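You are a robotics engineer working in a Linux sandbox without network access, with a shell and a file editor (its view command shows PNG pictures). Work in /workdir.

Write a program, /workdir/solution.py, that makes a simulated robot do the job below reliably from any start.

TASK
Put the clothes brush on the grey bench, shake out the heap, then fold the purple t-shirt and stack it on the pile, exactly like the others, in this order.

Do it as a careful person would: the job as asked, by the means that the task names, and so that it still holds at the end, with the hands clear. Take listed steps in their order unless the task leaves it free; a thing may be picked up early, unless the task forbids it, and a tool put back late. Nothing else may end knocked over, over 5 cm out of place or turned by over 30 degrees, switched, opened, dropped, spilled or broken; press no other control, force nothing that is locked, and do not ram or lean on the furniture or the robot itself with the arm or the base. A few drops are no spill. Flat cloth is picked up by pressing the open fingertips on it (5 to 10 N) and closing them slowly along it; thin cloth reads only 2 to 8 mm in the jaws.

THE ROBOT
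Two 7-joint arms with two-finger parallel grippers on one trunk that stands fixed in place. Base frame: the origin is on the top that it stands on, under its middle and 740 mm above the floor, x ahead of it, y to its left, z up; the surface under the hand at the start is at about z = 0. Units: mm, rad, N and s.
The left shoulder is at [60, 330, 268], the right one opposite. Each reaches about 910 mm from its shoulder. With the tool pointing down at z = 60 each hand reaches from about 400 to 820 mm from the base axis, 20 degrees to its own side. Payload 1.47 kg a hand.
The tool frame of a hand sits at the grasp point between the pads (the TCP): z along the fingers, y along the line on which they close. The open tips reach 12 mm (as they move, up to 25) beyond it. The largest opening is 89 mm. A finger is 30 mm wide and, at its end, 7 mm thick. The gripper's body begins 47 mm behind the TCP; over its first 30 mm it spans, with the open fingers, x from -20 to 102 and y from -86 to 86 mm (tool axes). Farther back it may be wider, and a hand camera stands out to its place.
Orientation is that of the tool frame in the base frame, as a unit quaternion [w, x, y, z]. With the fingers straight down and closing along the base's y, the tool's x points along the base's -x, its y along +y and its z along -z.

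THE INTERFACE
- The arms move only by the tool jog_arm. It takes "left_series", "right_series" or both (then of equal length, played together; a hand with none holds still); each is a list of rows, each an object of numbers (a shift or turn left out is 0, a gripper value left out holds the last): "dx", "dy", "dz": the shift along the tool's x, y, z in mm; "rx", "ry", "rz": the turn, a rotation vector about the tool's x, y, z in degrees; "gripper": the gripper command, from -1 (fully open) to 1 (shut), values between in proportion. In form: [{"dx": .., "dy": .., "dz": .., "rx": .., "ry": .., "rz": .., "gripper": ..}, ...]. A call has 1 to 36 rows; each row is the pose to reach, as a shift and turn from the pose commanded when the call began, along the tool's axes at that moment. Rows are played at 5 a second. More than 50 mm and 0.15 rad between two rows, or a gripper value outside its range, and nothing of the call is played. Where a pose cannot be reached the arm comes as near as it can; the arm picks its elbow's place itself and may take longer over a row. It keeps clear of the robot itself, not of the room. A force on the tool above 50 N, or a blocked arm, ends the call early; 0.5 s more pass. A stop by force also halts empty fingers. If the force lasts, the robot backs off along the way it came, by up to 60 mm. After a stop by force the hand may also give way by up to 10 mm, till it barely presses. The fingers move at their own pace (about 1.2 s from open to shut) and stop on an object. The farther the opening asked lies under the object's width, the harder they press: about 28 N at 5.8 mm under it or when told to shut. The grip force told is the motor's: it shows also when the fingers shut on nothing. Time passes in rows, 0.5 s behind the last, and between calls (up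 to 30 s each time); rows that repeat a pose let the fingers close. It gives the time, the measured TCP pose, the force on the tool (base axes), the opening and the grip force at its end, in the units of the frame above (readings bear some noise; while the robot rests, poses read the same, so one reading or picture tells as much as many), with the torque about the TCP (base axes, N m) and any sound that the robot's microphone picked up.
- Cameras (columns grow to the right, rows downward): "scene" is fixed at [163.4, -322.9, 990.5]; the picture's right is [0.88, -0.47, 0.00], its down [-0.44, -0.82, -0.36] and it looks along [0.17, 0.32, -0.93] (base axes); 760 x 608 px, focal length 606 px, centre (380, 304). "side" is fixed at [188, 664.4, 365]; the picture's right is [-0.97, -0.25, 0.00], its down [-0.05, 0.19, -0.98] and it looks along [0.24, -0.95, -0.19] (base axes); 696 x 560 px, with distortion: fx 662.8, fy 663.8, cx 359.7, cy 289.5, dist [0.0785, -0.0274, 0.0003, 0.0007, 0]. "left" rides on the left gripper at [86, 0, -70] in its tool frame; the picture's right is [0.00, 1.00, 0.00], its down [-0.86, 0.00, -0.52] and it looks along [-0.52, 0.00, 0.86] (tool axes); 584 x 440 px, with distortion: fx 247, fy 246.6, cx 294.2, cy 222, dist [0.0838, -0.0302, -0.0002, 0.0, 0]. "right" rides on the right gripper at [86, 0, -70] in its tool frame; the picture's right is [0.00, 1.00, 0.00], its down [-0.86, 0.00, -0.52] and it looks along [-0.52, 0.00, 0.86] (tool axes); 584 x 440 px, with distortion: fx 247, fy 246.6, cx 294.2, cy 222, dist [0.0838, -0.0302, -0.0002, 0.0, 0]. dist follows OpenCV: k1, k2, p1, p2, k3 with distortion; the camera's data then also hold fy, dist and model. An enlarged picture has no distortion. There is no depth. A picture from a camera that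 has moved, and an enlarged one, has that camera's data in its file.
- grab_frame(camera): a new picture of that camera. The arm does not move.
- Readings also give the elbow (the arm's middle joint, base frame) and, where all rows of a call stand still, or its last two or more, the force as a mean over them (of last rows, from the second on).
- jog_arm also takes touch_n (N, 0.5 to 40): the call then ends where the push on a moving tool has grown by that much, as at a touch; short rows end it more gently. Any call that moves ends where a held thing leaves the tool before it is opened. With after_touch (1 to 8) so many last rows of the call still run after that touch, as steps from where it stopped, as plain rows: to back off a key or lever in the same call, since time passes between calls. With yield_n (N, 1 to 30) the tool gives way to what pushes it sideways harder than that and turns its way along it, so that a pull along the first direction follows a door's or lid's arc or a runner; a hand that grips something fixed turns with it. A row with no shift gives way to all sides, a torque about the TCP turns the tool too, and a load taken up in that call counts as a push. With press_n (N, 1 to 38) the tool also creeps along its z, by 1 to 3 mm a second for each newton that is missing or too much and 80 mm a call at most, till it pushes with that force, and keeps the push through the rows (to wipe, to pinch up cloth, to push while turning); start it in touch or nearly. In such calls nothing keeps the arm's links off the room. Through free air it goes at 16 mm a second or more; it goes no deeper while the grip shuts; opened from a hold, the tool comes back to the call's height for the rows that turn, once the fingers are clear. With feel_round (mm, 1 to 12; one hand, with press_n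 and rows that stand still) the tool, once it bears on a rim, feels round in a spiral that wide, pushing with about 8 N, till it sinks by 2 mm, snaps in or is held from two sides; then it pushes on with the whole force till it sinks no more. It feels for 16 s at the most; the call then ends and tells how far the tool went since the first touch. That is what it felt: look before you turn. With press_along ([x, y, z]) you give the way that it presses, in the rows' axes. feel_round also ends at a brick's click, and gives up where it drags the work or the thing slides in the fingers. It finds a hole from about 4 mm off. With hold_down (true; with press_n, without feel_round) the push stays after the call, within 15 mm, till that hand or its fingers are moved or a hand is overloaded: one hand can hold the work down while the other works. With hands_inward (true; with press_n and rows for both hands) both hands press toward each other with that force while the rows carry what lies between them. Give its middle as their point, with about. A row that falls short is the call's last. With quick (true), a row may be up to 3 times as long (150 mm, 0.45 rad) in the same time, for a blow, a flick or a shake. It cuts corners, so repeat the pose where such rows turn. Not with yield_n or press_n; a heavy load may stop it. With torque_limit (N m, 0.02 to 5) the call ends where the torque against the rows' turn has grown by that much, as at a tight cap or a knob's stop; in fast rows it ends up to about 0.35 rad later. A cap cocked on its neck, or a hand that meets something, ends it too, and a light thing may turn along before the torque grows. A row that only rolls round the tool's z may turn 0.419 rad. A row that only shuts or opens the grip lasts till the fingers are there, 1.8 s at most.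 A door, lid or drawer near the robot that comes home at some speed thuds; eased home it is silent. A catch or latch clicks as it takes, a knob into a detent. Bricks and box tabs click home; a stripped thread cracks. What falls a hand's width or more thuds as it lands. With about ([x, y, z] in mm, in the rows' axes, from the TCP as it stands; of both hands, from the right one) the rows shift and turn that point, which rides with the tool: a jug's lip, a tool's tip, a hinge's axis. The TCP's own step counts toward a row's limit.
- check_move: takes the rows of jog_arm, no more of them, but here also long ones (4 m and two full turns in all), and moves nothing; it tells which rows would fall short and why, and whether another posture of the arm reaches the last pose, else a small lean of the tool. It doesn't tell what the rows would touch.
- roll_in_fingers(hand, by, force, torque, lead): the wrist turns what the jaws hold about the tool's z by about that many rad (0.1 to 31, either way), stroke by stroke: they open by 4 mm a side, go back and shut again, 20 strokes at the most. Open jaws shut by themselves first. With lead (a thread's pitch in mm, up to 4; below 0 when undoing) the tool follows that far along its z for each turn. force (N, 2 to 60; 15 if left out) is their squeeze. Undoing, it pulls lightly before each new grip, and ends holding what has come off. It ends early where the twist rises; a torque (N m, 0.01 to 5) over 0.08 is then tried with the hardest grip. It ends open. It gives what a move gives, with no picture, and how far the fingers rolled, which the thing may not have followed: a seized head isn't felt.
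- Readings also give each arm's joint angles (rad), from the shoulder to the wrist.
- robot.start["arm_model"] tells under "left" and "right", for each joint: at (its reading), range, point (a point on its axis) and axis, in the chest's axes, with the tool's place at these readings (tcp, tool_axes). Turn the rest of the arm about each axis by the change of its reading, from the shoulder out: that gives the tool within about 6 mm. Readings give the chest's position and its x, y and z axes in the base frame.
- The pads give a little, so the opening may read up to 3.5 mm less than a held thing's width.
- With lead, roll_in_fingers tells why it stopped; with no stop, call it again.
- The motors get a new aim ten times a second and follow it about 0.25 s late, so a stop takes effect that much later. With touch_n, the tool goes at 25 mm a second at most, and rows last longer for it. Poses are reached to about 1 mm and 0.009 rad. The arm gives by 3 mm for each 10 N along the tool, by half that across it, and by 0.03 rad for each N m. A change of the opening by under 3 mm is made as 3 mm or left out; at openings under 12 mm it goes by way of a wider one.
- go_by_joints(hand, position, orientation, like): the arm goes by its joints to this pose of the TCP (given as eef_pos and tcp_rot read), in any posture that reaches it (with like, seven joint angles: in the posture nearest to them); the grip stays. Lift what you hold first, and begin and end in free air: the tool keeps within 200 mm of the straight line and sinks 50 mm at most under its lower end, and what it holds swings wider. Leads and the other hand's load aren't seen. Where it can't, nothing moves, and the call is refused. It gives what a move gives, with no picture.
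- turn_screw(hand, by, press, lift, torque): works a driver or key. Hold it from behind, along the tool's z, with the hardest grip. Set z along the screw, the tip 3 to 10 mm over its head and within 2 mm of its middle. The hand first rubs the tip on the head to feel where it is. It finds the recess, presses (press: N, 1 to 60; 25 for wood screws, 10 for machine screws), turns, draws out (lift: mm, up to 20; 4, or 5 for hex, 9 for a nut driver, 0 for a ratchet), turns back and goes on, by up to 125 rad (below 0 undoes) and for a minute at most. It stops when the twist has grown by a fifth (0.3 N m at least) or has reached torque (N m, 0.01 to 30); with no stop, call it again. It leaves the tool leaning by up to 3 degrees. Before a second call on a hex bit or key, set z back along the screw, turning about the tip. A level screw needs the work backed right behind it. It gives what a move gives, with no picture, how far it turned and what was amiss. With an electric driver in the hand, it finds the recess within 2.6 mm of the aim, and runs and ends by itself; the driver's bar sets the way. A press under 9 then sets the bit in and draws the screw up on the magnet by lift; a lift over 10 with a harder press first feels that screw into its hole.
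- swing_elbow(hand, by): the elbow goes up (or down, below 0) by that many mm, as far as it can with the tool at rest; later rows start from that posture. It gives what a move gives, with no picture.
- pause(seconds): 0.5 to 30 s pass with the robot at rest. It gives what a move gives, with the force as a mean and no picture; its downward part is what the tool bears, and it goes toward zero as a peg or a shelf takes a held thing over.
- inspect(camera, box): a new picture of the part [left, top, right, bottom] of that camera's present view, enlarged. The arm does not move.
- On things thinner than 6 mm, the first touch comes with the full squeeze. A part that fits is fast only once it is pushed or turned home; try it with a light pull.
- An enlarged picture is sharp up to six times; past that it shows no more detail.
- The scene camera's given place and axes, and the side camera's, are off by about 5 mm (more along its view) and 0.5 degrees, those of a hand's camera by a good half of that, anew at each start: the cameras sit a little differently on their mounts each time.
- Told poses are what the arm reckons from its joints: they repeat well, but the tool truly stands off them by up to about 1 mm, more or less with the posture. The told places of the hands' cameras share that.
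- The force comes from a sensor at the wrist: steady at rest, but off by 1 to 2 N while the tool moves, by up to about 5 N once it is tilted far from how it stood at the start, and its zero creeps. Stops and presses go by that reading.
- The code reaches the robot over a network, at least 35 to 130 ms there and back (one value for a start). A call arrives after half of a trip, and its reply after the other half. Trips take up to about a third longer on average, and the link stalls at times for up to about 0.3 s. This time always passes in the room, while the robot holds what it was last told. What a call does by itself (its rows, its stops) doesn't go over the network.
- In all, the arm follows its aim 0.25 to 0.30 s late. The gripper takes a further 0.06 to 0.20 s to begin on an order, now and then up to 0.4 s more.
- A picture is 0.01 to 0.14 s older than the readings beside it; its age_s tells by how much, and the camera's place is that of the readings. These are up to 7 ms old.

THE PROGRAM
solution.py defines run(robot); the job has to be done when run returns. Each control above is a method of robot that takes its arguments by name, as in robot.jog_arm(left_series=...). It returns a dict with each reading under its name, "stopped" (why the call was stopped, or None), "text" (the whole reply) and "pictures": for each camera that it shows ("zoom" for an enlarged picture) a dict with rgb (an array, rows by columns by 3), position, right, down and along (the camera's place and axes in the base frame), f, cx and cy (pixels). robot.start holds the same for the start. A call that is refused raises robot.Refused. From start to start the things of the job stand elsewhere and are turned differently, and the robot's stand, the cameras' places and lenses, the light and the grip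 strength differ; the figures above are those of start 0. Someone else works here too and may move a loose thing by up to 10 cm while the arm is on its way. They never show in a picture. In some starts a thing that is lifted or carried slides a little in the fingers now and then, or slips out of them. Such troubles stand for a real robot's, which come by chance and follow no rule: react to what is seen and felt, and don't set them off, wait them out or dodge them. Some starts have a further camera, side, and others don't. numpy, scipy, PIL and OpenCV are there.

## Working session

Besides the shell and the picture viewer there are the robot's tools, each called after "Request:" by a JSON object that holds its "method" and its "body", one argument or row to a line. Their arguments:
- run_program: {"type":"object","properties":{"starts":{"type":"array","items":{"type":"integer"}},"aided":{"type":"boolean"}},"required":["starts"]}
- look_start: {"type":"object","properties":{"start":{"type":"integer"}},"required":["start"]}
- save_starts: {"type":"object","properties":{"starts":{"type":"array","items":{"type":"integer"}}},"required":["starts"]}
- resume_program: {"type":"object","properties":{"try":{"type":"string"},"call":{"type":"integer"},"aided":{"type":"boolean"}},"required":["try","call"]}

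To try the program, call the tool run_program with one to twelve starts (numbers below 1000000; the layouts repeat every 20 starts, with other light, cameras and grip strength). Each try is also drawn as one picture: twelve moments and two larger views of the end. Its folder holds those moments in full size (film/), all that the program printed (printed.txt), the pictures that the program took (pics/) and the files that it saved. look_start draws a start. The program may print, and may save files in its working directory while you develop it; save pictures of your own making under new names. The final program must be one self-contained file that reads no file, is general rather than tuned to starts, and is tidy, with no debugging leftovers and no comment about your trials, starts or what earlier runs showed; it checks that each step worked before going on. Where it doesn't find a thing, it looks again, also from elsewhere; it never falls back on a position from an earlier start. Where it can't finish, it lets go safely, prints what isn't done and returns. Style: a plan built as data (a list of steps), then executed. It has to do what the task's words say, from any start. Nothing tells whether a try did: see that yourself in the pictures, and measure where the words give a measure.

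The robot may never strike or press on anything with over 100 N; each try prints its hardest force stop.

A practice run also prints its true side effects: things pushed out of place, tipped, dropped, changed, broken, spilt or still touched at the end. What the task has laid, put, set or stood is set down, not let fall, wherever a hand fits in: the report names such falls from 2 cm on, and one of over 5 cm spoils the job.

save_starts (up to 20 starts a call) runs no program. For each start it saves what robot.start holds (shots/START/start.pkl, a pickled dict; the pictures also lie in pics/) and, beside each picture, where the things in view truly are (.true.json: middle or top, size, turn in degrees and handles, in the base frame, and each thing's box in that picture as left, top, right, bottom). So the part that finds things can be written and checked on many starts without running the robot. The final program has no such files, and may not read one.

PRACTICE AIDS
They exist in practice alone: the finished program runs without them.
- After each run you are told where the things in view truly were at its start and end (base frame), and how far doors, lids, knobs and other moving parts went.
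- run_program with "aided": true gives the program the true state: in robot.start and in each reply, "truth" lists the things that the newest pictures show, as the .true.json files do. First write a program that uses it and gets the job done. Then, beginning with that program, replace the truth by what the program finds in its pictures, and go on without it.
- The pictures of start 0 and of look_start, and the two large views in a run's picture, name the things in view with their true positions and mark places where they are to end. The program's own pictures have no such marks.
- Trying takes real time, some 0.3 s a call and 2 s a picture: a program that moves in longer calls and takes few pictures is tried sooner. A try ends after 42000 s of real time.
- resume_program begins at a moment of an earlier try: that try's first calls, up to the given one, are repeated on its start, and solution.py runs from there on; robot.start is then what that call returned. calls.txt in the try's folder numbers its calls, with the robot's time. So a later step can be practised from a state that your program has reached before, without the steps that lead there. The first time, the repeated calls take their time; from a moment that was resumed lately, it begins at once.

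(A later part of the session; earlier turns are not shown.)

```bash
cd /workdir && cat dev/p1.py
```

```text
"""Put the clothes brush on the bench, shake out the purple t-shirt, fold it and stack it on the pile.

All lengths are mm and all angles degrees, in the robot's base frame.
"""
import contextlib
import itertools
import math
from dataclasses import dataclass

import cv2
import numpy as np
from scipy.spatial import cKDTree
from scipy.spatial.transform import Rotation, Slerp


class Trouble(Exception):
    """A step did not work."""


# ---------------------------------------------------------------- plane geometry

def direction(angle):
    return np.array([math.cos(math.radians(angle)), math.sin(math.radians(angle))])


def bearing(vector):
    vector = np.asarray(vector)
    return np.degrees(np.arctan2(vector[..., 1], vector[..., 0]))


def length(vector):
    return np.linalg.norm(vector, axis=-1)


def wrap(angle, about=0.0, period=360.0):
    return about + (angle - about + period / 2) % period - period / 2


def turned(points, angle):
    c, s = direction(angle)
    return np.asarray(points) @ np.array([[c, s], [-s, c]])


@dataclass
class Box:
    """A rectangle seen from above; size[0] is measured along its angle."""
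    middle: np.ndarray
    size: tuple
    angle: float

    def at(self, along, across=0.0):
        return self.middle + turned([along, across], self.angle)

    def local(self, points):
        return turned(np.asarray(points) - self.middle, -self.angle)

    def corners(self):
        return np.array([self.at(a * self.size[0] / 2, b * self.size[1] / 2)
                         for a, b in ((1, 1), (1, -1), (-1, -1), (-1, 1))])

    def distance(self, points):
        """How far points lie outside the rectangle; below zero inside it."""
        beyond = np.abs(self.local(points)) - np.array(self.size) / 2
        return length(np.maximum(beyond, 0)) + np.minimum(beyond.max(axis=-1), 0)


# ---------------------------------------------------------------- the arms and the room
# A pose is [x, y, z, heading, lean, tilt, slant, opening] of the point between the fingertips. The
# heading is the side on which the hand camera stands, so the jaws close across it. The lean tips the
# fingers away from the shoulder, which lengthens the reach and draws the camera back from the wall.
# The tilt tips them toward the heading. The slant tips them to its left, and so lowers the right one.

HANDS = ("left", "right")
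SIDE = {"left": 1, "right": -1}
SHOULDER = {hand: np.array([60.0, 330.0 * SIDE[hand], 268.0]) for hand in HANDS}
TIP = 22.0                      # fingertips beyond the TCP
FINGER = 7.0                    # thick, at its end
FINGER_REACH = ([15, 30, 45, 60, 75, 89], [24.7, 24.6, 23.1, 20.6, 16.9, 12.0])     # opening, tips beyond the TCP
WIDE_OPEN = 89.0
UPRIGHT = {"tilt": 0, "slant": 0}
WRIST_BACK, WRIST_IN, WRIST_REACH = 269.0, 76.0, 632.0
ROLL_RANGE = 150.0              # heading to either side of the arm's own direction
HULL = np.array([               # balls around the hand: tool x, y, z from the fingertips, and radius
    [0, 0, -20, 18], [0, 58, -85, 30], [0, -58, -85, 30], [86, 0, -92, 27], [0, 0, -160, 52], [0, 0, -285, 62]])
FINGERS_DOWN = Rotation.from_euler("x", 180, degrees=True)
BENCH_SIZE = (780.0, 1380.0)
SHELF_DEPTH, SHELF_HEIGHT = 315.0, 690.0
FAST, STEADY, SLOW = 110.0, 48.0, 25.0      # mm a row
JAW_STEP = 11.0                             # mm of opening a row


def outward(hand, position):
    return bearing(np.asarray(position)[..., :2] - SHOULDER[hand][:2])


def orientation(hand, poses):
    out = outward(hand, poses)
    angles = np.stack([out, -poses[..., 4], poses[..., 3] - out], axis=-1)
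    return Rotation.from_euler("ZYZ", angles, degrees=True) * FINGERS_DOWN * tipped(poses[..., 5:7])


def tipped(tilt_and_slant):
    return Rotation.from_euler("XY", np.asarray(tilt_and_slant)[..., ::-1], degrees=True)


def heading_along(hand, position, axis):
    """Of the two headings along an axis, the one that rolls the wrist less."""
    return float(wrap(axis, outward(hand, position) + 10, 180))


@dataclass
class Room:
    """The edges of the bench. Walls stand behind it and to its right, and a shelf hangs over it."""
    near: float
    back: float
    right: float
    left: float

    def margin(self, hand, poses):
        """The least of what is left of the arm's reach and of the hand's distance from the room."""
        turns = orientation(hand, poses)
        arm = turns.inv().apply(poses[:, :3] - SHOULDER[hand])
        stretch = np.hypot(length(arm[:, :2]) - WRIST_IN, arm[:, 2] - WRIST_BACK)
        x, y, z = (poses[:, :3, None] + turns.as_matrix() @ HULL[:, :3].T).transpose(1, 0, 2)
        shelf = np.maximum(self.back - SHELF_DEPTH - x, SHELF_HEIGHT - z)
        clear = np.minimum.reduce([self.back - 8 - x, y - self.right - 8, shelf]) - HULL[:, 3]
        return np.minimum(WRIST_REACH - stretch, clear.min(axis=1))

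    def lean(self, hand, poses):
        """For each pose the least lean that fits, its own at least, and the margin there."""
        poses = np.atleast_2d(np.asarray(poses, float))
        leans = np.arange(0.0, 91.0, 2.0)
        trial = np.repeat(poses, len(leans), axis=0)
        trial[:, 4] = np.maximum(trial[:, 4], np.tile(leans, len(poses)))
        margin = self.margin(hand, trial).reshape(len(poses), -1)
        best = np.argmax(np.minimum(margin, 0), axis=1)
        return np.maximum(poses[:, 4], leans[best]), margin[np.arange(len(poses)), best]

    def strain(self, hand, place, heading, z=5.0):
        """How awkward it is to set both fingertips down at a place; infinite where they can't be."""
        lean, margin = (value[0] for value in self.lean(hand, [*place, z, heading, 0, 0, 0]))
        roll = wrap(heading - outward(hand, place))
        slant = abs(lean * math.sin(math.radians(roll)))
        crowded = (length(place - SHOULDER[hand][:2]) < 192 or length(place) < 130
                   or min(length(place - SHOULDER[other][:2]) for other in HANDS) < 160)
        if margin < 0 or crowded or lean > 44 or slant > 9 or abs(roll) > ROLL_RANGE:
            return math.inf
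        return lean + 2 * slant


def changed(values, names, change):
    """A copy of a vector with the named entries of a waypoint put in."""
    values = values.copy()
    for name, index in names.items():
        if name in change:
            values[index] = change[name]
    return values


class Arms:
    """Moves the hands through waypoints. A waypoint is a dict of the values that change."""
    POSE = {"place": slice(0, 2), "z": 2, "heading": 3, "lean": 4, "tilt": 5, "slant": 6, "opening": 7}
    BAR = {"place": slice(0, 2), "z": slice(2, 4), "angle": 4, "width": 5, "slant": 6, "opening": 7}

    def __init__(self, robot):
        self.robot = robot
        self.now = robot.start
        self.room = None
        self.opening = dict.fromkeys(HANDS, WIDE_OPEN)
        self.tilt_and_slant = dict.fromkeys(HANDS, (0.0, 0.0))
        self.holding = set()

    def tcp(self, hand):
        w, x, y, z = self.now[hand + "_tcp_rot"]
        return np.array(self.now[hand + "_eef_pos"], float), Rotation.from_quat([x, y, z, w])

    def gap(self, hand):
        return self.now[hand + "_finger_gap"]

    def pose(self, hand):
        position, turn = self.tcp(hand)
        tip = position + turn.apply([0, 0, TIP])
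        turn = turn * tipped(self.tilt_and_slant[hand]).inv()
        fingers, out = turn.apply([0, 0, 1]), outward(hand, tip)
        lean = math.degrees(math.atan2(fingers[:2] @ direction(out), -fingers[2]))
        upright = Rotation.from_euler("YZ", [lean, -out], degrees=True) * turn
        heading = out + bearing(upright.apply([1, 0, 0]))
        return np.array([*tip, heading, lean, *self.tilt_and_slant[hand], self.opening[hand]])

    def bar(self):
        """Both hands as the ends of a bar: middle, both heights, angle from right to left, width, slant, opening."""
        left, right = self.pose("left"), self.pose("right")
        span = left[:3] - right[:3]
        return np.array([*(left[:2] + right[:2]) / 2, left[2], right[2], wrap(bearing(span), 90), length(span), *left[6:]])

    def unwind(self, hand, pose):
        """Go to a pose with the elbow up and the wrist in the middle of its range."""
        pose = np.array(pose, float)
        turn = orientation(hand, pose)
        self.now = self.robot.go_by_joints(
            hand=hand, position=(pose[:3] - turn.apply([0, 0, TIP])).tolist(),
            orientation=np.roll(turn.as_quat(), 1).tolist(),
            like=[math.radians(outward(hand, pose)), -0.2, 0, 1.9, 0, 1.4, 0])

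    def keep_elbow_up(self, hand):
        """The elbow creeps sideways from move to move, and would meet the wall in the end."""
        if abs(self.now[hand + "_joint angles"][2]) > 0.7:
            self.unwind(hand, self.pose(hand))

    def move(self, paths, speed=FAST, **options):
        """Play a list of waypoints for each hand named in paths."""
        here = {hand: self.pose(hand) for hand in paths}
        legs = []
        for step in itertools.zip_longest(*paths.values(), fillvalue={}):
            goal = {hand: changed(here[hand], self.POSE, {"lean": 0, **change}) for hand, change in zip(paths, step)}
            for hand, pose in goal.items():
                pose[3] = wrap(pose[3], outward(hand, pose))
            legs.append(({hand: np.linspace(here[hand], goal[hand], 24) for hand in paths},
                         min(change.get("speed", speed) for change in step)))
            here = goal
        return self.play(legs, **options)

    def carry(self, path, speed=STEADY, **options):
        """Play waypoints of the bar between the hands; the hands turn with it."""
        first = here = self.bar()
        start = {hand: self.pose(hand) for hand in HANDS}
        legs = []
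        for change in path:
            goal = changed(here, self.BAR, change)
            bars = np.linspace(here, goal, 24)
            level = np.sqrt(np.maximum(bars[:, 5] ** 2 - (bars[:, 2] - bars[:, 3]) ** 2, 1))
            half = np.array([direction(angle) for angle in bars[:, 4]]) * level[:, None] / 2
            leg = {}
            for index, hand in enumerate(HANDS):
                place = bars[:, :2] + SIDE[hand] * half
                out = outward(hand, place)
                heading = np.clip(start[hand][3] + bars[:, 4] - first[4], out - ROLL_RANGE, out + ROLL_RANGE)
                lean = np.linspace(0 if legs else start[hand][4], 0, len(bars))
                leg[hand] = np.column_stack([place, bars[:, 2 + index], heading, lean, np.full(len(bars), start[hand][5]), bars[:, 6:]])
            legs.append((leg, change.get("speed", speed)))
            here = goal
        return self.play(legs, **options)

    def rows(self, legs):
        """Cut legs, each a dense run of poses with a speed, into rows of TCP position, turn and opening."""
        last = {hand: (*self.tcp(hand), self.opening[hand]) for hand in legs[0][0]}
        rows = []
        for leg, speed in legs:
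            tracks, cost = {}, 1e-4
            for hand, poses in leg.items():
                poses = poses.copy()
                poses[:, 4] = self.room.lean(hand, poses)[0]
                turns = Rotation.concatenate([last[hand][1], orientation(hand, poses[1:])])
                positions = np.vstack([last[hand][0], poses[1:, :3] - turns[1:].apply([0, 0, TIP])])
                swing = (turns[:-1].inv() * turns[1:]).magnitude() / (0.3 if speed > STEADY else 0.135)
                cost = np.maximum(cost, np.maximum(length(np.diff(positions, axis=0)) / speed, swing))
                tracks[hand] = positions, turns, last[hand][2], poses[-1, 7]
            spent = np.concatenate([[0], np.cumsum(cost)])
            count = math.ceil(max(spent[-1], *(abs(goal - start) / JAW_STEP - 0.5 for *_, start, goal in tracks.values())))
            for number, mark in enumerate(np.linspace(0, spent[-1], count + 1)[1:], 1):
                for hand, (positions, turns, start, goal) in tracks.items():
                    done = JAW_STEP * (number + 0.5) >= abs(goal - start)
                    last[hand] = (np.array([np.interp(mark, spent, axis) for axis in positions.T]), Slerp(spent, turns)(mark),
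                                  goal if done else start + math.copysign(JAW_STEP * (number + 0.2), goal - start))
                rows.append(dict(last))
        return rows

    def send(self, rows, options):
        series = {}
        for hand in rows[0]:
            origin, turn = self.tcp(hand)
            series[hand + "_series"] = [
                dict(zip(("dx", "dy", "dz", "rx", "ry", "rz", "gripper"),
                         map(float, [*turn.inv().apply(position - origin), *(turn.inv() * goal).as_rotvec(degrees=True),
                                     1 - 2 * opening / WIDE_OPEN])))
                for position, goal, opening in (row[hand] for row in rows)]
        self.now = self.robot.jog_arm(**series, **options)

    def play(self, legs, **options):
        """Run the legs and check the outcome. Returns whether a wanted touch ended them early."""
        rows = self.rows(legs)
        if max(speed for _, speed in legs) > STEADY:
            options["quick"] = True
        goal = rows[-1]
        for hand, (_, _, opening) in goal.items():
            self.opening[hand], self.tilt_and_slant[hand] = opening, legs[-1][0][hand][-1, 5:7]
            if opening > 0:
                self.holding.discard(hand)
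        restarts = 3
        while rows:
            batch, rows = rows[:36], rows[36:]
            self.send(batch, options)
            if any(self.gap(hand) < 0.8 for hand in self.holding):
                raise Trouble("what was held slipped out of the fingers")
            why = self.now["stopped"]
            if why and "left the tool" in why and restarts:
                restarts -= 1
                if "press_n" not in options:
                    away = [sum(length(row[hand][0] - self.tcp(hand)[0]) for hand in row) for row in batch]
                    rows = batch[int(np.argmin(away)):] + rows
            elif why and "touch_n" in options:
                return True
            elif why:
                raise Trouble(f"the arm was stopped: {why}")
            elif rows:
                rows.insert(0, batch[-1])
            if not why and "press_n" not in options and any(length(batch[-1][hand][0] - self.tcp(hand)[0]) > 30 for hand in goal):
                raise Trouble("a hand did not get to its place")
        return False
```

```bash
cd /workdir && cat dev/p2.py dev/p3.py
```

```text
# ---------------------------------------------------------------- seeing
# The hand cameras' pictures are laid onto a level plane: row and column of that map are x and y.

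CELL = 2.5
MAP_ORIGIN = np.array([-200.0, -1100.0])
MAP = np.stack(np.meshgrid(np.arange(MAP_ORIGIN[0], 850, CELL), np.arange(MAP_ORIGIN[1], 950, CELL), indexing="ij"), -1)
COLOURS = {                     # log(red / green) and log(blue / green), less those of the bench
    "bench": (0.01, -0.01), "shirt": (0.13, 0.48), "pile": (0.39, 0.22), "tray": (-0.38, 0.29),
    "board": (0.24, -0.39), "brush": (0.36, -0.32), "rag": (0.75, -1.05)}
FINGER_IN_PICTURE = np.array([  # one open finger and half the gripper, in focal lengths from the middle
    [0.55, 0.14], [0.37, 0.14], [0.32, 0.40], [0.48, 0.74], [0.0, 0.74], [0.0, 1.0], [1.3, 1.0], [1.25, 0.84], [0.93, 0.55]])


def disc(diameter):
    size = 2 * round(diameter / CELL / 2) + 1
    return cv2.getStructuringElement(cv2.MORPH_ELLIPSE, (size, size))


def opened(mask, diameter):
    return cv2.morphologyEx(mask.astype(np.uint8), cv2.MORPH_OPEN, disc(diameter)) > 0


def closed(mask, diameter):
    return cv2.morphologyEx(mask.astype(np.uint8), cv2.MORPH_CLOSE, disc(diameter)) > 0


def grown(mask, by):
    return cv2.dilate(mask.astype(np.uint8), disc(2 * by)) > 0


def area(mask):
    return np.count_nonzero(mask) * CELL ** 2


def to_cells(points):
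    """Places as the (column, row) pairs that OpenCV draws with."""
    return np.round((np.asarray(points) - MAP_ORIGIN) / CELL)[..., ::-1].astype(np.int32)


def value_at(layer, points):
    cells = np.clip(to_cells(points), 0, [layer.shape[1] - 1, layer.shape[0] - 1])
    return layer[cells[..., 1], cells[..., 0]]


def filled(outline):
    return cv2.fillPoly(np.zeros(MAP.shape[:2], np.uint8), [to_cells(outline)], 1) > 0


def outlines(mask):
    """The outer outlines of a mask's patches, the largest first."""
    found, _ = cv2.findContours(mask.astype(np.uint8), cv2.RETR_EXTERNAL, cv2.CHAIN_APPROX_NONE)
    return [MAP_ORIGIN + CELL * line[:, 0, ::-1] for line in sorted(found, key=cv2.contourArea, reverse=True)]


def box_round(points, near_angle=None):
    """The rectangle that fits an outline best, along its longer side or the side nearest a given angle."""
    def spread(angle):
        local = turned(points, -angle)
        low, high = np.percentile(local, [4, 96], axis=0)
        return np.minimum(np.abs(np.minimum(local - low, high - local).min(axis=1)), 12).mean(), angle, low, high
    _, angle, low, high = min((spread(angle) for angle in np.arange(-45, 45, 0.5)), key=lambda fit: fit[0])
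    middle, size = turned((low + high) / 2, angle), high - low
    crosswise = size[1] > size[0] if near_angle is None else abs(wrap(angle - near_angle, 0, 180)) > 45
    if crosswise:
        angle, size = angle + 90, size[::-1]
    return Box(middle, tuple(size), wrap(angle, near_angle or 0.0, 180))


def project(picture, points):
    """The pixels of points in a picture, and their place in focal lengths from its middle."""
    offset = (points - picture["position"]).astype(np.float32)
    depth = np.maximum(offset @ np.float32(picture["along"]), 1)
    x, y = offset @ np.float32(picture["right"]) / depth, offset @ np.float32(picture["down"]) / depth
    k1, k2 = picture.get("dist", (0, 0))[:2]
    square = np.minimum(x * x + y * y, 2.6)
    scale = 1 + k1 * square + k2 * square * square
    return (np.float32(picture["cx"] + picture["f"] * scale * x),
            np.float32(picture["cy"] + picture.get("fy", picture["f"]) * scale * y))


class View:
    """Hand camera pictures seen from above, as if everything lay at one height.

    The top of a heap seems to lie beside it; carve keeps only what all pictures show as shirt.
    """

    def __init__(self, pictures, z, carve=False):
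        points = np.dstack([MAP, np.full(MAP.shape[:2], z)])
        layers, weights = [], []
        for picture in pictures:
            u, v = project(picture, points)
            colour = np.log(cv2.GaussianBlur(picture["rgb"].astype(np.float32), (0, 0), 0.7) + 2)
            layer = cv2.remap(colour, u, v, cv2.INTER_LINEAR)
            free = cv2.remap(self.unmasked(picture), u, v, cv2.INTER_NEAREST) > 0
            free &= ~self.behind(picture.get("links", ()), np.asarray(picture["position"]), z)
            weight = free / length(points - picture["position"])
            layers.append(layer - self.bench_colour(layer[weight > 0.8 * weight.max()]))
            blue = layers[-1][..., 2] - layers[-1][..., 1]
            weights.append(weight * np.where(carve & (np.abs(blue) < 0.12), 10, 1))
        best = np.argmax(weights, axis=0)
        colour = np.take_along_axis(np.array(layers), best[None, :, :, None], axis=0)[0]
        self.seen = np.max(weights, axis=0) > 0
        self.light = colour[..., 1]
        self.tint = colour[..., [0, 2]] - colour[..., [1]]
        self.kind = np.argmin([self.unlike(np.float32(tint)) for tint in COLOURS.values()], axis=0)

    def unlike(self, tint):
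        """The distance from a colour, which a camera may show somewhat paler or stronger."""
        strength = np.clip(self.tint @ tint / (tint @ tint), 0.8, 1.3)
        return length(self.tint - strength[..., None] * tint)

    @staticmethod
    def unmasked(picture):
        free = np.ones(picture["rgb"].shape[:2], np.uint8)
        for side in (1, -1):
            corners = FINGER_IN_PICTURE * [side, 1] * picture["f"] + [picture["cx"], picture["cy"]]
            cv2.fillPoly(free, [corners.astype(np.int32)], 0)
        return free

    @staticmethod
    def behind(links, eye, z):
        """Where the arms' links, given as points along them, hide the plane."""
        hidden = np.zeros(MAP.shape[:2], np.uint8)
        for point in links:
            if point[2] < eye[2] - 60:
                scale = (eye[2] - z) / (eye[2] - point[2])
                centre = eye[:2] + scale * (point[:2] - eye[:2])
                cv2.circle(hidden, to_cells(centre).tolist(), round(55 * scale / CELL), 1, -1)
        return hidden > 0

    @staticmethod
    def bench_colour(samples):
        """The bench is the commonest grey among the brighter samples."""
        samples = samples[samples[:, 1] > np.percentile(samples[:, 1], 25)][::5]
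        tint = samples[:, [0, 2]] - samples[:, [1]]
        grey = np.array([0.02, -0.08])
        for radius in (0.22, 0.14, 0.08):
            distance = length(tint - grey)
            near = distance <= max(radius, np.percentile(distance, 3))
            grey = np.median(tint[near], axis=0)
        return np.median(samples[near, 1]) + np.float32([grey[0], 0, grey[1]])

    def mask(self, colour, room=None):
        mask = self.seen & (self.kind == list(COLOURS).index(colour))
        if room:
            mask &= (MAP[..., 0] < room.back + 15) & (MAP[..., 1] > room.right) & (MAP[..., 1] < room.left + 90)
            mask &= MAP[..., 0] > room.near - 100
        return mask


def find_room(view):
    """The bench ends in a dark seam at the back wall, and in a change of colour at either side."""
    x, y = MAP[:, 0, 0], MAP[0, :, 1]
    ahead = np.abs(y) < 330
    rows = np.nonzero((x > 560) & (view.seen[:, ahead].mean(axis=1) > 0.7))[0]
    back = x[rows[np.argmin([np.median(view.light[row, ahead & view.seen[row]]) for row in rows])]] - 10
    band = (x > back - 260) & (x < back - 40)
    layers = cv2.GaussianBlur(np.dstack([view.light, view.tint]), (0, 0), 1.5)
    slope = (np.gradient(layers, axis=1) * ~grown(~view.seen, 12)[..., None])[band].mean(axis=0)
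    edge = length(slope) * (np.abs(y - 20) > 250)
    trials = np.arange(-400, 250, CELL)
    score = sum(np.interp(trials + side * BENCH_SIZE[1] / 2, y, edge, 0, 0) for side in (1, -1))
    middle = trials[np.argmax(score)]
    return Room(back - BENCH_SIZE[0], back, middle - BENCH_SIZE[1] / 2, middle + BENCH_SIZE[1] / 2)


def find_box(view, room, colour, size, tolerance):
    """The patch of a colour whose rectangle is most like the given size, or None."""
    mask = opened(closed(view.mask(colour, room), 8), min(28, size[1] / 2))
    boxes = []
    for line in outlines(mask)[:4]:
        if len(line) * CELL > size[0]:
            boxes.append(box_round(line[~value_at(grown(~view.seen, 6), line)] if len(line) > 200 else line))
    best = min(boxes, key=lambda box: np.abs(np.subtract(box.size, size)).max(), default=None)
    return best if best and np.abs(np.subtract(best.size, size)).max() < tolerance else None


def patch_middle(view, room, colour, otherwise):
    patches = outlines(opened(view.mask(colour, room), 20))
    return (patches[0].min(axis=0) + patches[0].max(axis=0)) / 2 if patches else otherwise


# ---------------------------------------------------------------- the shirt
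# Places on the shirt are (down from the back of the neck, out from its middle line).

HALF_PATTERN = np.array([(-5, 0), (-17, 72), (2, 90), (44, 203), (154, 367), (276, 285), (255, 243), (652, 240)], float)
PATTERN = np.vstack([HALF_PATTERN, HALF_PATTERN[:0:-1] * [1, -1]])
LANDMARKS = {                   # where to pinch, the way into the cloth there, and how far off a hold may be
    "hem": ((623, 211), -135, 85), "shoulder": ((66, 190), -22, 85), "sleeve": ((170, 332), -78, 110)}
FOLD_ENDS = np.array([(46.0, 140.0), (626.0, 140.0)])       # a side fold's ends: shoulder and hem
SLEEVE_GRIPS = np.array([(146, 310), (138, 295), (128, 280), (120, 266), (130, 252), (150, 248)], float)
HEM_GRIPS = np.array([(625, 212), (618, 204), (605, 200), (595, 190)], float)
PRINT = Box(np.array([208.0, 0.0]), (120.0, 220.0), 0.0)
STEP = 8.0                      # between the points of an outline


def along_outline(line, smooth=0.0):
    """Even points along a closed line, and their outward normals."""
    ring = np.vstack([line, line[:1]])
    run = np.concatenate([[0], np.cumsum(length(np.diff(ring, axis=0)))])
    marks = np.arange(0, run[-1], STEP)

    def at(shift):
        return np.column_stack([np.interp(marks + shift, run, axis, period=run[-1]) for axis in ring.T])
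    tangent = at(5 + smooth) - at(-5 - smooth)
    winding = np.sign(cv2.contourArea(line.astype(np.float32), True))
    return at(0), turned(tangent / np.maximum(length(tangent), 1e-6)[:, None], -90 * winding)


def depth_map(mask):
    """The distance from a mask's edge: above zero inside it, below zero outside."""
    inside, outside = (cv2.distanceTransform(part.astype(np.uint8), cv2.DIST_L2, 5) for part in (mask, ~mask))
    return CELL * (inside - outside)


SEAM, SEAM_NORMALS = along_outline(PATTERN)
PATTERN_DEPTH = depth_map(filled(PATTERN))
FABRIC = MAP[::8, ::8][PATTERN_DEPTH[::8, ::8] > 0]
FABRIC_CELL = (8 * CELL) ** 2


@dataclass
class Placement:
    """Where the flat pattern lies; sign is -1 for a part that lies turned over."""
    origin: np.ndarray
    angle: float
    sign: int = 1

    def turn(self, vectors):
        return turned(np.asarray(vectors) * [1, self.sign], self.angle)

    def place(self, points):
        return self.origin + self.turn(points)

    def on_shirt(self, places):
        return turned(np.asarray(places) - self.origin, -self.angle) * [1, self.sign]


@dataclass
class Hold:
    """How the shirt was last laid: the ends of the held line, as it would lie with no slack."""
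    ends: np.ndarray
    trail: np.ndarray           # from that line toward the rest of the shirt
    slack: float                # how far short of that line the hands let go

    def depth(self, places):
        return (np.asarray(places) - self.ends[0]) @ self.trail

    def mirrored(self, places):
        return places - 2 * self.depth(places)[..., None] * self.trail

    def flap(self, main):
        """The placement of what hung on the other side of the line."""
        return Placement(self.mirrored(main.origin), 2 * bearing(self.trail) + 180 - main.angle, -main.sign)


class Shirt:
    """The shirt as a view shows it."""

    def __init__(self, view, room):
        lines = outlines(closed(opened(view.mask("shirt", room), 6), 12))
        if not lines or area(filled(lines[0])) < 6000:
            raise Trouble("the purple t-shirt is not in sight")
        self.view = view
        self.mask = filled(lines[0])
        self.depth = depth_map(self.mask)
        self.points = MAP[::2, ::2][self.mask[::2, ::2]]
        edge, normals = along_outline(lines[0], smooth=4)
        true_edge = ~value_at(grown(~view.seen, 10), edge)
        self.hidden = STEP * np.count_nonzero(~true_edge)
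        self.edge, self.normals = edge[true_edge], normals[true_edge]
        self.tree = cKDTree(np.hstack([self.edge, 25 * self.normals]))
        self.print = self.printed()

    def tip(self, toward):
        """The farthest point in a direction, the way into the cloth from there, and the area around it."""
        reach = self.points @ toward
        tip = self.points[reach > reach.max() - 4].mean(axis=0)
        near = self.points[length(self.points - tip) < 60]
        return tip, bearing(near.mean(axis=0) - tip), len(near) * (2 * CELL) ** 2

    def inside(self, place, depth):
        """The point nearest to a place that lies so deep within the outline."""
        deep = self.points[value_at(self.depth, self.points) >= min(depth, self.depth.max() - 5)]
        return deep[np.argmin(length(deep - place))]

    def folded(self, near_angle):
        """The rectangle round the folded shirt, along the line midway between its sides."""
        box = box_round(self.edge, near_angle)
        local, outward_across = box.local(self.edge), self.normals @ direction(box.angle + 90)
        sides = [local[(side * outward_across > 0.85) & (side * local[:, 1] > box.size[1] / 4)] for side in (1, -1)]
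        if min(map(len, sides)) < 12:
            raise Trouble("the folded shirt has no straight sides")
        angle = box.angle + math.degrees(np.mean([np.polyfit(*side.T, 1)[0] for side in sides]))
        low, high = np.percentile(turned(self.edge, -angle), [1, 99], axis=0)
        return Box(turned((low + high) / 2, angle), tuple(high - low), angle)

    def printed(self):
        """The places of the dark print, which is on the front."""
        light = cv2.GaussianBlur(self.view.light, (0, 0), 1.0)
        around = cv2.morphologyEx(np.where(self.mask, light, -9).astype(np.float32), cv2.MORPH_CLOSE, disc(70))
        blue = cv2.GaussianBlur(self.view.tint[..., 1], (0, 0), 1.5)
        dark = (around - light > 0.27) & (blue < 0.85 * np.median(blue[self.mask]))
        return MAP[opened(dark & (self.depth > 5) & self.view.seen, 18)]

    def gaps(self, placement):
        """How far each point of the pattern's edge is from a like piece of outline, and from which."""
        return self.tree.query(np.hstack([placement.place(SEAM), 25 * placement.turn(SEAM_NORMALS)]))

    def settle(self, placement, weights, scales=(30, 22, 16, 12, 10, 10)):
        """Draw the weighted part of the pattern's edge onto the outline."""
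        for scale in scales:
            gap, index = self.gaps(placement)
            weight = weights * np.exp(-(gap / scale) ** 2 / 2)
            points, normals = placement.place(SEAM), self.normals[index]
            centre = np.average(points, axis=0, weights=weights + 1e-9)
            slopes = np.column_stack([normals, (turned(points - centre, 90) * normals).sum(axis=1) / 200])
            errors = ((self.edge[index] - points) * normals).sum(axis=1)
            shift = np.linalg.solve((slopes.T * weight) @ slopes + np.eye(3), (slopes.T * weight) @ errors)
            angle = math.degrees(shift[2] / 200)
            placement = Placement(centre + shift[:2] + turned(placement.origin - centre, angle),
                                  placement.angle + angle, placement.sign)
        return placement

    def guesses(self, count=48):
        """Placements for which many pieces of the outline vote."""
        found = []
        for angle in range(0, 360, 4):
            outer, inner = np.nonzero(self.normals @ turned(SEAM_NORMALS, angle).T > 0.96)
            origins = self.edge[outer] - turned(SEAM, angle)[inner]
            votes, xs, ys = np.histogram2d(*origins.T, bins=[np.arange(-400, 1200, 12), np.arange(-1200, 1400, 12)])
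            votes = cv2.GaussianBlur(votes, (0, 0), 1.0)
            rows, columns = np.nonzero(votes == cv2.dilate(votes, np.ones((7, 7))))
            for peak in np.argsort(-votes[rows, columns])[:4]:
                found.append((votes[rows[peak], columns[peak]], Placement(np.array([xs[rows[peak]], ys[columns[peak]]]) + 6.0, angle)))
        chosen = []
        for _, guess in sorted(found, key=lambda item: -item[0]):
            if len(chosen) < count and all(length(guess.place(FOLD_ENDS) - other.place(FOLD_ENDS)).max() > 60 for other in chosen):
                chosen.append(guess)
        return chosen


class Fit:
    """The pattern, folded along the line by which it was held, laid over the shirt's outline."""

    def __init__(self, shirt, hold, guess):
        self.shirt, self.hold = shirt, hold
        self.main = shirt.settle(guess, self.flat(guess))
        self.flap = shirt.settle(hold.flap(self.main), self.flat(hold.flap(self.main)), scales=(25, 18, 12, 10))
        self.main, self.flap = sorted((self.main, self.flap), key=lambda part: -np.sum(hold.depth(part.place(FABRIC)) > 0))
        self.held = self.main.on_shirt(hold.ends)
        matched = np.zeros(len(shirt.edge))
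        missing, covered = 0.0, np.zeros(len(shirt.points[::16]), bool)
        for part in (self.main, self.flap):
            gap, index = shirt.gaps(part)
            np.maximum.at(matched, index, self.flat(part) * np.exp(-(gap / 9) ** 2 / 2))
            fabric = part.place(FABRIC)
            fabric = fabric[(hold.depth(fabric) > hold.slack + 30) & value_at(shirt.view.seen, fabric)]
            missing += np.clip(-value_at(shirt.depth, fabric) / 25, 0, 1).sum() * FABRIC_CELL
            covered |= value_at(PATTERN_DEPTH, part.on_shirt(shirt.points[::16])) > -12
        extra = np.count_nonzero(~covered & (hold.depth(shirt.points[::16]) > 2 * hold.slack + 30)) * FABRIC_CELL
        inset = value_at(PATTERN_DEPTH, self.held)
        astray = np.maximum(np.abs(inset - 20) - 35, 0).sum()
        misprinted = np.all([PRINT.distance(part.on_shirt(shirt.print)) > 25 for part in (self.main, self.flap)], axis=0)
        misprinted &= hold.depth(shirt.print) > 2 * hold.slack + 30
        self.score = STEP * matched.sum() - (missing / 2 + extra) / 80 - 3 * astray - area(misprinted) / 10

    @classmethod
    def best(cls, shirt, hold):
        return max((cls(shirt, hold, guess) for guess in shirt.guesses()), key=lambda fit: fit.score)

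    def flat(self, part):
        """Which points of the pattern's edge lie clear of the held line in this part."""
        return (self.hold.depth(part.place(SEAM)) > self.hold.slack + 15).astype(float)

    def locate(self, point, spread=130):
        """The placement around a point of the shirt, if the outline bears it out there."""
        part = self.main if self.hold.depth(self.main.place(point)) > 0 else self.flap
        away = length(SEAM - point)
        local = self.shirt.settle(part, self.flat(part) * np.exp(-(away / spread) ** 2 / 2))
        borne_out = np.mean(self.shirt.gaps(local)[0][away < 80] < 15) > 0.55
        return local if borne_out and value_at(self.shirt.depth, local.place(point)) > 10 else None

    def spots(self):
        """The landmarks that can be pinched: (name, side) -> place, way into the cloth, and doubt."""
        spots = {}
        for (name, (point, inward, tolerance)), side in itertools.product(LANDMARKS.items(), (1, -1)):
            point = np.multiply(point, [1, side])
            off = length(self.held - point)
            if off.min() < tolerance:
                end = self.hold.ends[np.argmin(off)] + self.hold.slack * self.hold.trail
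                place = self.shirt.inside(end, 16)
                near = self.shirt.points[length(self.shirt.points - place) < 70]
                spots[name, side] = place, bearing(near.mean(axis=0) - place), off.min() / 100
            elif local := self.locate(point):
                other = self.flap if local.sign == self.main.sign else self.main
                overlap = value_at(PATTERN_DEPTH, other.on_shirt(local.place(point))) > -10
                spots[name, side] = local.place(point), bearing(local.turn(direction(inward * side))), 1.0 * overlap
        return spots

    def free_side(self):
        """The side of the shirt away from the held line, if that line runs down the other side."""
        side = -np.sign(self.held[:, 1].mean())
        lengthwise = abs(self.hold.trail @ direction(self.main.angle)) < 0.4
        return side if lengthwise and -side * self.held[:, 1].mean() > 90 else None

    def fold_ends(self):
        """The shoulder and hem ends of the free side's fold line, if the shirt lies spread with its hem to the right."""
        if not self.free_side():
            return None
        points = FOLD_ENDS * [1, self.free_side()]
        parts = [self.locate(point, spread=170) for point in points]
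        if not all(parts):
            return None
        ends = np.array([part.place(point) for part, point in zip(parts, points)])
        return ends if -45 < ends[0, 1] - ends[1, 1] - length(points[1] - points[0]) < 30 else None

    def face_up(self):
        return area(PRINT.distance(self.main.on_shirt(self.shirt.print)) < 20) > 450
```

```bash
cd /workdir && sed -n 1,320p dev/p4.py
```

```text
# ---------------------------------------------------------------- the job

BRUSH_SIZE, BRUSH_HEIGHT = (122.0, 42.0), 30.0
TRAY_SIZE, TRAY_HEIGHT = (310.0, 230.0), 50.0
PILE_SEEN, PILE_HEIGHT = (340.0, 276.0), 44.0       # the pile's top, short of the collar's points
PACKET = (362.0, 280.0)                             # the folded shirt
PINCH_OPENING = 60.0
PLEAT = 20.0                    # a fold comes to lie so far beyond the fingertips that laid it
HANG_X = 235.0                  # the shirt hangs clear of the arms' feet here
HEM_SHORT = 34.0                # the folded hem ends so far short of the collar's points
SCOOP = dict(hem_bite=38.0, hem_thick=7.0, bite=42.0, thick=13.0, slant=28.0, force=9.0, inset=27.0)


class Job:
    def __init__(self, robot):
        self.robot = robot
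        self.arms = Arms(robot)
        self.room = self.pile = self.lane = self.hem_y = None
        self.tray_place = self.tray_home = None
        self.hold = self.fit = self.corner = self.seen = self.strip = self.packet = None

    # ------------------------------------------------------------ looking

    def picture(self, hand):
        """A picture by a hand's camera, with points along the links that may stand in its way."""
        reply = self.robot.grab_frame(camera=hand)
        links = []
        for arm in HANDS:
            position, turn = self.arms.tcp(arm)
            joints = [SHOULDER[arm] * [1, 1, 0], SHOULDER[arm], self.arms.now[arm + "_elbow"], position - turn.apply([0, 0, 247])]
            for start, end in itertools.pairwise(joints + [position] * (arm != hand)):
                links += list(np.linspace(start, end, 8))
        return {**reply["pictures"][hand], "links": links}

    def look(self, places, z=340.0, heading=None):
        """Pictures from above a place for each hand named."""
        paths = {}
        for hand, place in places.items():
            facing = outward(hand, place) if heading is None else heading
            offset = place - 84 * direction(facing) - SHOULDER[hand][:2]
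            place = SHOULDER[hand][:2] + np.clip(length(offset) + 34, 200, 700) * direction(bearing(offset))
            paths[hand] = [{"z": max(self.arms.pose(hand)[2], min(z, 200))},
                           {"place": place, "z": z, "heading": facing, "lean": 22, **UPRIGHT, "opening": WIDE_OPEN}]
        self.arms.move(paths)
        for hand in places:
            self.arms.keep_elbow_up(hand)
        return [self.picture(hand) for hand in places]

    def rest(self, *hands):
        """Move hands up and aside, out of the other one's way."""
        places = {"left": np.array([270.0, 590.0]), "right": np.array([300.0, max(-560.0, self.room.right + 160)])}
        self.arms.move({hand: [{"z": max(self.arms.pose(hand)[2], 250)},
                               {"place": places[hand], "z": 310, "heading": outward(hand, places[hand]), **UPRIGHT, "opening": WIDE_OPEN}]
                        for hand in hands})

    def work_with(self, hand):
        self.rest(*(other for other in HANDS if other != hand))
        return hand

    def find(self, what, hand, near, size, heights, tolerance=28):
        """Find a thing by its colour and size, from above a place and else from around it."""
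        for shift in ((0, 0), (20, 20), (-70, 70), (70, -70), (0, 150)):
            pictures = self.look({hand: near + shift})
            for top, lies_there in heights:
                view = View(pictures, top - 2)
                box = find_box(view, self.room, what, size, tolerance)
                if box and lies_there(box.middle):
                    return box, top
            near = patch_middle(view, self.room, what, near) if size[1] > 100 else near
        raise Trouble(f"the {what} is not in sight")

    def on_pile(self, place):
        return self.pile.distance(place) < 0

    def floor(self, place):
        return PILE_HEIGHT * self.on_pile(place)

    def see_shirt(self, z=5.0, heaped=False):
        """Look over the whole lane with both hands; again from elsewhere if a part was hidden."""
        middle, pictures = np.array([self.room.back - 220, self.hem_y + 335]), []
        for shift, apart in (([0, 0], 190), ([-130, 0], 260), ([-60, -260], 190)):
            pictures += self.look({hand: middle + shift + [0, SIDE[hand] * apart] for hand in HANDS}, heading=0)
            view = View(pictures, z, carve=heaped)
            if area(opened(view.mask("shirt", self.room), 20)) > 15000 and Shirt(view, self.room).hidden < 60:
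                break
        return Shirt(view, self.room)

    def find_pile(self, near):
        top, _ = self.find("pile", self.work_with("right"), near, PILE_SEEN, [(PILE_HEIGHT, lambda _: True)])
        self.pile = Box(top.at(8), PACKET, top.angle)

    def survey(self):
        for hand in sorted(HANDS, key=lambda hand: -SIDE[hand] * self.arms.pose(hand)[1]):
            self.arms.unwind(hand, [425, 20 + 350 * SIDE[hand], 360, 0, 24, 0])
        view = View([self.picture(hand) for hand in HANDS], 0.0)
        self.room = self.arms.room = find_room(view)
        ends = {"pile": self.room.right + 350, "tray": self.room.left - 200}
        rough = {what: patch_middle(view, self.room, what, np.array([self.room.back - 350, y])) for what, y in ends.items()}
        self.find_pile(rough["pile"])
        self.tray_place = rough["tray"]
        self.lane = (self.pile.corners()[:, 1].max() + 10, self.room.left - 5)
        self.hem_y = max(self.lane[0] + 22, min(-130, self.room.left - 650))

    # ------------------------------------------------------------ the brush and the tray

    def grasp(self, hand, place, heading, z, opening, width):
        """Take a rigid thing from above."""
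        self.arms.move({hand: [{"place": place, "z": max(z + 130, 220), "heading": heading, **UPRIGHT, "opening": opening},
                               {"z": z + 45, "speed": STEADY}]}, speed=STEADY)
        if not self.arms.move({hand: [{"z": z}]}, speed=5, touch_n=6):
            self.arms.move({hand: [{"opening": 0}, {}, {}]}, speed=SLOW)
            if width[0] < self.arms.gap(hand) < width[1]:
                self.arms.holding.add(hand)
                return
        self.arms.move({hand: [{"opening": opening}, {}, {"z": z + 120}]}, speed=STEADY)
        raise Trouble("the fingers did not close on the thing")

    def set_down(self, hand, z, opening):
        """Lower what the hand holds till it stands, at about z, and let go."""
        self.arms.move({hand: [{"z": min(z + 18, self.arms.pose(hand)[2])}]}, speed=SLOW)
        self.arms.move({hand: [{"z": max(z - 20, 3)}]}, speed=3, touch_n=2)
        self.arms.move({hand: [{"opening": opening}, {}, {}, {"z": z + 110}]}, speed=SLOW)

    def find_brush(self, near):
        return self.find("brush", "right", near, BRUSH_SIZE,
                         [(PILE_HEIGHT + BRUSH_HEIGHT, self.on_pile), (BRUSH_HEIGHT, lambda _: True)], tolerance=22)

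    def free_place(self):
        """A clear place for the brush, right of the pile, and its heading there."""
        view = View(self.look({"right": np.array([self.room.back - 230, max(self.pile.middle[1] - 230, self.room.right + 140)])}), 0.0)
        bare = opened(view.mask("bench", self.room), 6)
        clearance = depth_map(closed(bare, 10) & (MAP[..., 0] < self.room.back) & (self.pile.distance(MAP) > 20))
        options = []
        for x, y, axis in itertools.product(np.arange(250, self.room.back - 90, 15),
                                            np.arange(self.room.right + 60, self.pile.middle[1] - 120, 15), (0, 45, 90, 135)):
            place = np.array([x, y])
            room = value_at(clearance, place + np.outer([-45, 0, 45], direction(axis))).min()
            options.append((min(room, 75) - self.pile.distance(place) / 10, room, place, heading_along("right", place, axis)))
        for _, room, place, heading in sorted(options, key=lambda option: -option[0]):
            if room > 40 and self.room.strain("right", place, heading) == 0:
                return place, heading
        raise Trouble("the bench has no free place for the brush")

    def put_brush_on_bench(self):
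        place, heading = self.free_place()
        brush, top = self.find_brush(self.pile.at(0, 70))
        z = top - BRUSH_HEIGHT + 6
        self.grasp("right", brush.middle, heading_along("right", brush.middle, brush.angle), z, 80, (26, 50))
        self.arms.move({"right": [{"z": PILE_HEIGHT + 24}, {"place": place, "heading": heading}]}, speed=SLOW)
        self.set_down("right", 6, 66)
        brush, top = self.find_brush(place)
        if top > BRUSH_HEIGHT or brush.middle[1] > self.pile.middle[1] or self.pile.distance(brush.corners()).min() < 5:
            raise Trouble("the brush does not lie clear of the pile")

    def parking_side(self):
        return 1 if self.room.left > 660 else -1

    def find_tray(self):
        hand = self.work_with("left" if self.tray_place[1] > -100 else "right")
        tray, _ = self.find("tray", hand, self.tray_place, TRAY_SIZE,
                            [(PILE_HEIGHT + TRAY_HEIGHT, self.on_pile), (TRAY_HEIGHT, lambda _: True)])
        return Box(tray.middle, TRAY_SIZE, wrap(tray.angle, 45 * self.parking_side(), 180))

    def tray_grip(self, tray, goal):
        """The strain, the hand, the wall and the turn for carrying the tray by the middle of a long wall."""
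        options = []
        for hand, side, half_turn in itertools.product(HANDS, (1, -1), (0, 180)):
            wall = side * (TRAY_SIZE[1] / 2 - 4)
            strain = sum(self.room.strain(hand, box.at(0, wall), box.angle + half_turn, z=60) for box in (tray, goal))
            options.append((strain - SIDE[hand] * side + half_turn / 90, hand, wall, half_turn))
        return min(options)

    def carry_tray(self, tray, goal):
        """The way leads round the foot of the arm that carries, and high over the shirt."""
        _, hand, wall, half_turn = self.tray_grip(tray, goal)
        foot, path = SHOULDER[self.work_with(hand)][:2], []
        ends = [(outward(hand, box.middle), length(box.middle - foot), box.angle, 230 if box.middle[0] > 280 else 120) for box in (tray, goal)]
        for around, radius, angle, z in np.linspace(*ends, 7):
            middle = np.clip(foot + radius * direction(around), [-200, self.room.right + 210], [self.room.back - 210, 1000])
            path.append({"place": Box(middle, TRAY_SIZE, angle).at(0, wall), "z": z, "heading": angle + half_turn})
        path[0]["place"], path[-1]["place"] = tray.at(0, wall), goal.at(0, wall)
        self.grasp(hand, path[0]["place"], path[0]["heading"], self.floor(tray.middle) + 16, 45, (0.8, 8))
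        self.arms.move({hand: [{"z": self.floor(tray.middle) + 50, "speed": SLOW}, *path]}, speed=40)
        self.set_down(hand, self.floor(goal.middle) + 16, 45)
        self.tray_place = goal.middle

    def bring_tray(self, tray, goal, relay):
        """Move the tray till it stands at the goal; by way of a relay place if no hand reaches both."""
        for _ in range(4):
            if length(tray.middle - goal.middle) < 20 and abs(tray.angle - goal.angle) < 10:
                return
            stops = [stop for stop in (goal, relay) if self.tray_grip(tray, stop)[0] < math.inf]
            if not stops:
                break
            self.carry_tray(tray, stops[0])
            tray = self.find_tray()
        raise Trouble("the tray does not get to its place")

    def park_tray(self):
        """The shirt needs the tray's place too, so the tray waits beside the foot of an arm."""
        tray, side = self.find_tray(), self.parking_side()
        self.tray_home = self.tray_home or tray
        wall = np.array([[TRAY_SIZE[1] / 2, 590 * side + along] for along in np.linspace(-155, 155, 12)])
        x = next((x for x in np.arange(30.0, -10.0, -5.0) if self.pile.distance(wall + [x, 0]).min() > 45), -10.0)
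        self.bring_tray(tray, Box(np.array([x, 590.0 * side]), TRAY_SIZE, 90.0 * side), Box(self.pile.at(0, 10), TRAY_SIZE, self.pile.angle))

    def return_tray(self):
        relay = Box(np.array([self.room.back - 330, max(self.lane[0] + 170, 0)]), TRAY_SIZE, 0.0)
        self.bring_tray(self.find_tray(), self.tray_home, relay)

    # ------------------------------------------------------------ handling cloth

    def easiest(self, hand, place, axis, freedom=90):
        """The strain and heading of the best pinch at a place, with the jaws closing about across an axis."""
        options = []
        for off in sorted(range(-freedom, freedom + 1, 15), key=abs):
            heading = heading_along(hand, place, axis + off)
            options.append((self.room.strain(hand, place, heading) + abs(off) / 3, heading))
        return min(options)

    def pinch(self, spots, top=5.0):
        """Press the open fingertips on the cloth and close them along it. spots: hand -> (place, heading)."""
        if any(self.room.strain(hand, *spot) == math.inf for hand, spot in spots.items()):
            raise Trouble("the place to pinch is out of reach")
        approach = {hand: [{"place": place, "z": top + 90, "heading": heading, **UPRIGHT, "opening": PINCH_OPENING},
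                           {"z": top + 4, "speed": 35}] for hand, (place, heading) in spots.items()}
        for force in (6, 9):
            self.arms.move(approach)
            self.arms.move({hand: [{}, {"opening": 0}, {}] for hand in approach}, speed=STEADY, press_n=force)
            self.arms.holding |= {hand for hand in approach if self.arms.gap(hand) > 1.2}
            approach = {hand: [{"z": top + 20}, {"opening": PINCH_OPENING}, {"z": top, "speed": SLOW}]
                        for hand in approach if hand not in self.arms.holding}
            if not approach:
                return
        raise Trouble("the fingers caught no cloth")

    def scoop_poses(self, hand, place, inward, thickness):
        """The inner finger rests on the cloth at a place, while the outer one slides up to it along the bench."""
        gaps = np.arange(62.0, 15.0, -6.0)
        slant = np.minimum(np.arcsin(thickness / (gaps + FINGER)), math.radians(SCOOP["slant"]))
        beyond = np.interp(gaps, *FINGER_REACH) - TIP
        back = gaps / 2 * np.cos(slant) + beyond * np.sin(slant)
        z = (gaps / 2 + FINGER) * np.sin(slant) + beyond * np.cos(slant)
        ways = sorted(itertools.product(range(-30, 31, 10), range(0, 25, 6)), key=lambda way: abs(way[0]) + 1.5 * way[1])
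        for off, tilt in ways:
            heading = wrap(inward + off - 90, 0, 180)
            side = np.sign(wrap(inward + off - heading))
            poses = np.column_stack([place - np.outer(back, direction(inward + off)), z + tilt / 4,
                                     np.tile([heading, 0, tilt], (len(gaps), 1)), side * np.degrees(slant), gaps])
            if self.room.margin(hand, poses).min() >= 0:
                return poses
        raise Trouble("the place to scoop is out of reach")

    def scoop(self, spots, inward, thickness):
        """Take all the layers at an edge of the folded shirt; a pinch from above would get only the top ones."""
        poses = {hand: self.scoop_poses(hand, place, inward, thickness) for hand, place in spots.items()}
        paths = {hand: [{name: pose[index] for name, index in Arms.POSE.items()} for pose in poses[hand]] for hand in poses}
        self.arms.move({hand: [{**path[0], "z": 130}, {"z": path[0]["z"] + 3, "speed": 35}] for hand, path in paths.items()})
        self.arms.move({hand: [{}, {}] for hand in paths}, speed=STEADY, press_n=SCOOP["force"])
        for hand, path in paths.items():
            offset = self.arms.pose(hand)[2] - path[0]["z"]
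            for waypoint in path:
                waypoint["z"] += min(offset, 1.5)
        self.arms.move({hand: [*path[1:], {"opening": 0, "z": path[-1]["z"] + 2}, {}, {}] for hand, path in paths.items()}, speed=STEADY)
        self.arms.holding |= set(spots)
        if min(map(self.arms.gap, spots)) < 1.2:
            raise Trouble("the fingers caught no cloth")

    def lay(self, start, end, slope_from, low, width=None):
        """Let what hangs from the bar come down at 45 degrees between two places, and let go of it."""
        run = length(end - start)
        slope = min(run, slope_from - low)
        width = width or self.arms.bar()[5]
        self.arms.carry([{"place": start, "z": slope_from},
                         {"place": start + (end - start) * slope / run, "z": slope_from - slope},
                         {"place": end, "z": low, "width": width, "speed": SLOW}, {},
                         {"opening": 36}, {}, {"z": low + 90}])

    @staticmethod
    def smoothing_release(place, z, toward):
        """Waypoints that open the hands and stroke the end of the cloth over as they leave."""
        return [{"place": place, "z": z, "speed": SLOW}, {}, {"opening": 30}, {},
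                {"place": place + 25 * direction(toward), "z": z + 22, "speed": SLOW}, {"z": z + 100, "slant": 0}]

    def note_hold(self, middle, width, trail, slack=0.0):
        trail = np.array([trail, 0.0])
        self.hold = Hold(middle - slack * trail + np.outer([1, -1], [0, width / 2]), trail, slack)

    def nearest_x(self, ys):
        """The least x at which both hands work at ease, at the given y of each."""
        for x in np.arange(205.0, 300.0, 5.0):
            if all(self.room.strain(hand, np.array([x, y]), 90) < math.inf for hand, y in zip(HANDS, ys)):
                return x
        return HANG_X

    # ------------------------------------------------------------ shaking out

    def pinch_edge(self, angles):
        """Take the shirt by the most pointed bit of its edge, in one of some directions. Returns whether it is a corner."""
        shirt = self.see_shirt(z=10, heaped=True)
        options = []
        for angle in angles:
            tip, inward, bulk = shirt.tip(direction(angle))
            strain, heading = self.easiest("left", tip + 28 * direction(inward), inward)
            options.append((bulk / 100 + strain / 2 + 40 * (abs(self.pile.distance(tip)) < 70), angle, tip, inward, heading, bulk))
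        _, _, tip, inward, heading, bulk = min(options)
        self.rest("right")
        try:
            self.pinch({"left": (tip + 28 * direction(inward), heading)}, top=self.floor(tip) + 10)
        except Trouble:
            self.arms.move({"left": [{"z": 150, "opening": PINCH_OPENING}]})
            self.pinch({"left": (tip + 70 * direction(inward), heading)}, top=self.floor(tip) + 15)
            return False
        return bulk < 3600 and area(shirt.mask) > 110000

    def shake_and_trail(self, high, low):
        """Shake the shirt in the left hand, and lower it along the bench, so that its lowest end lies apart."""
        start = np.array([min(270.0, self.room.back - 410), max(self.lane[0] + 110, -150.0)])
```

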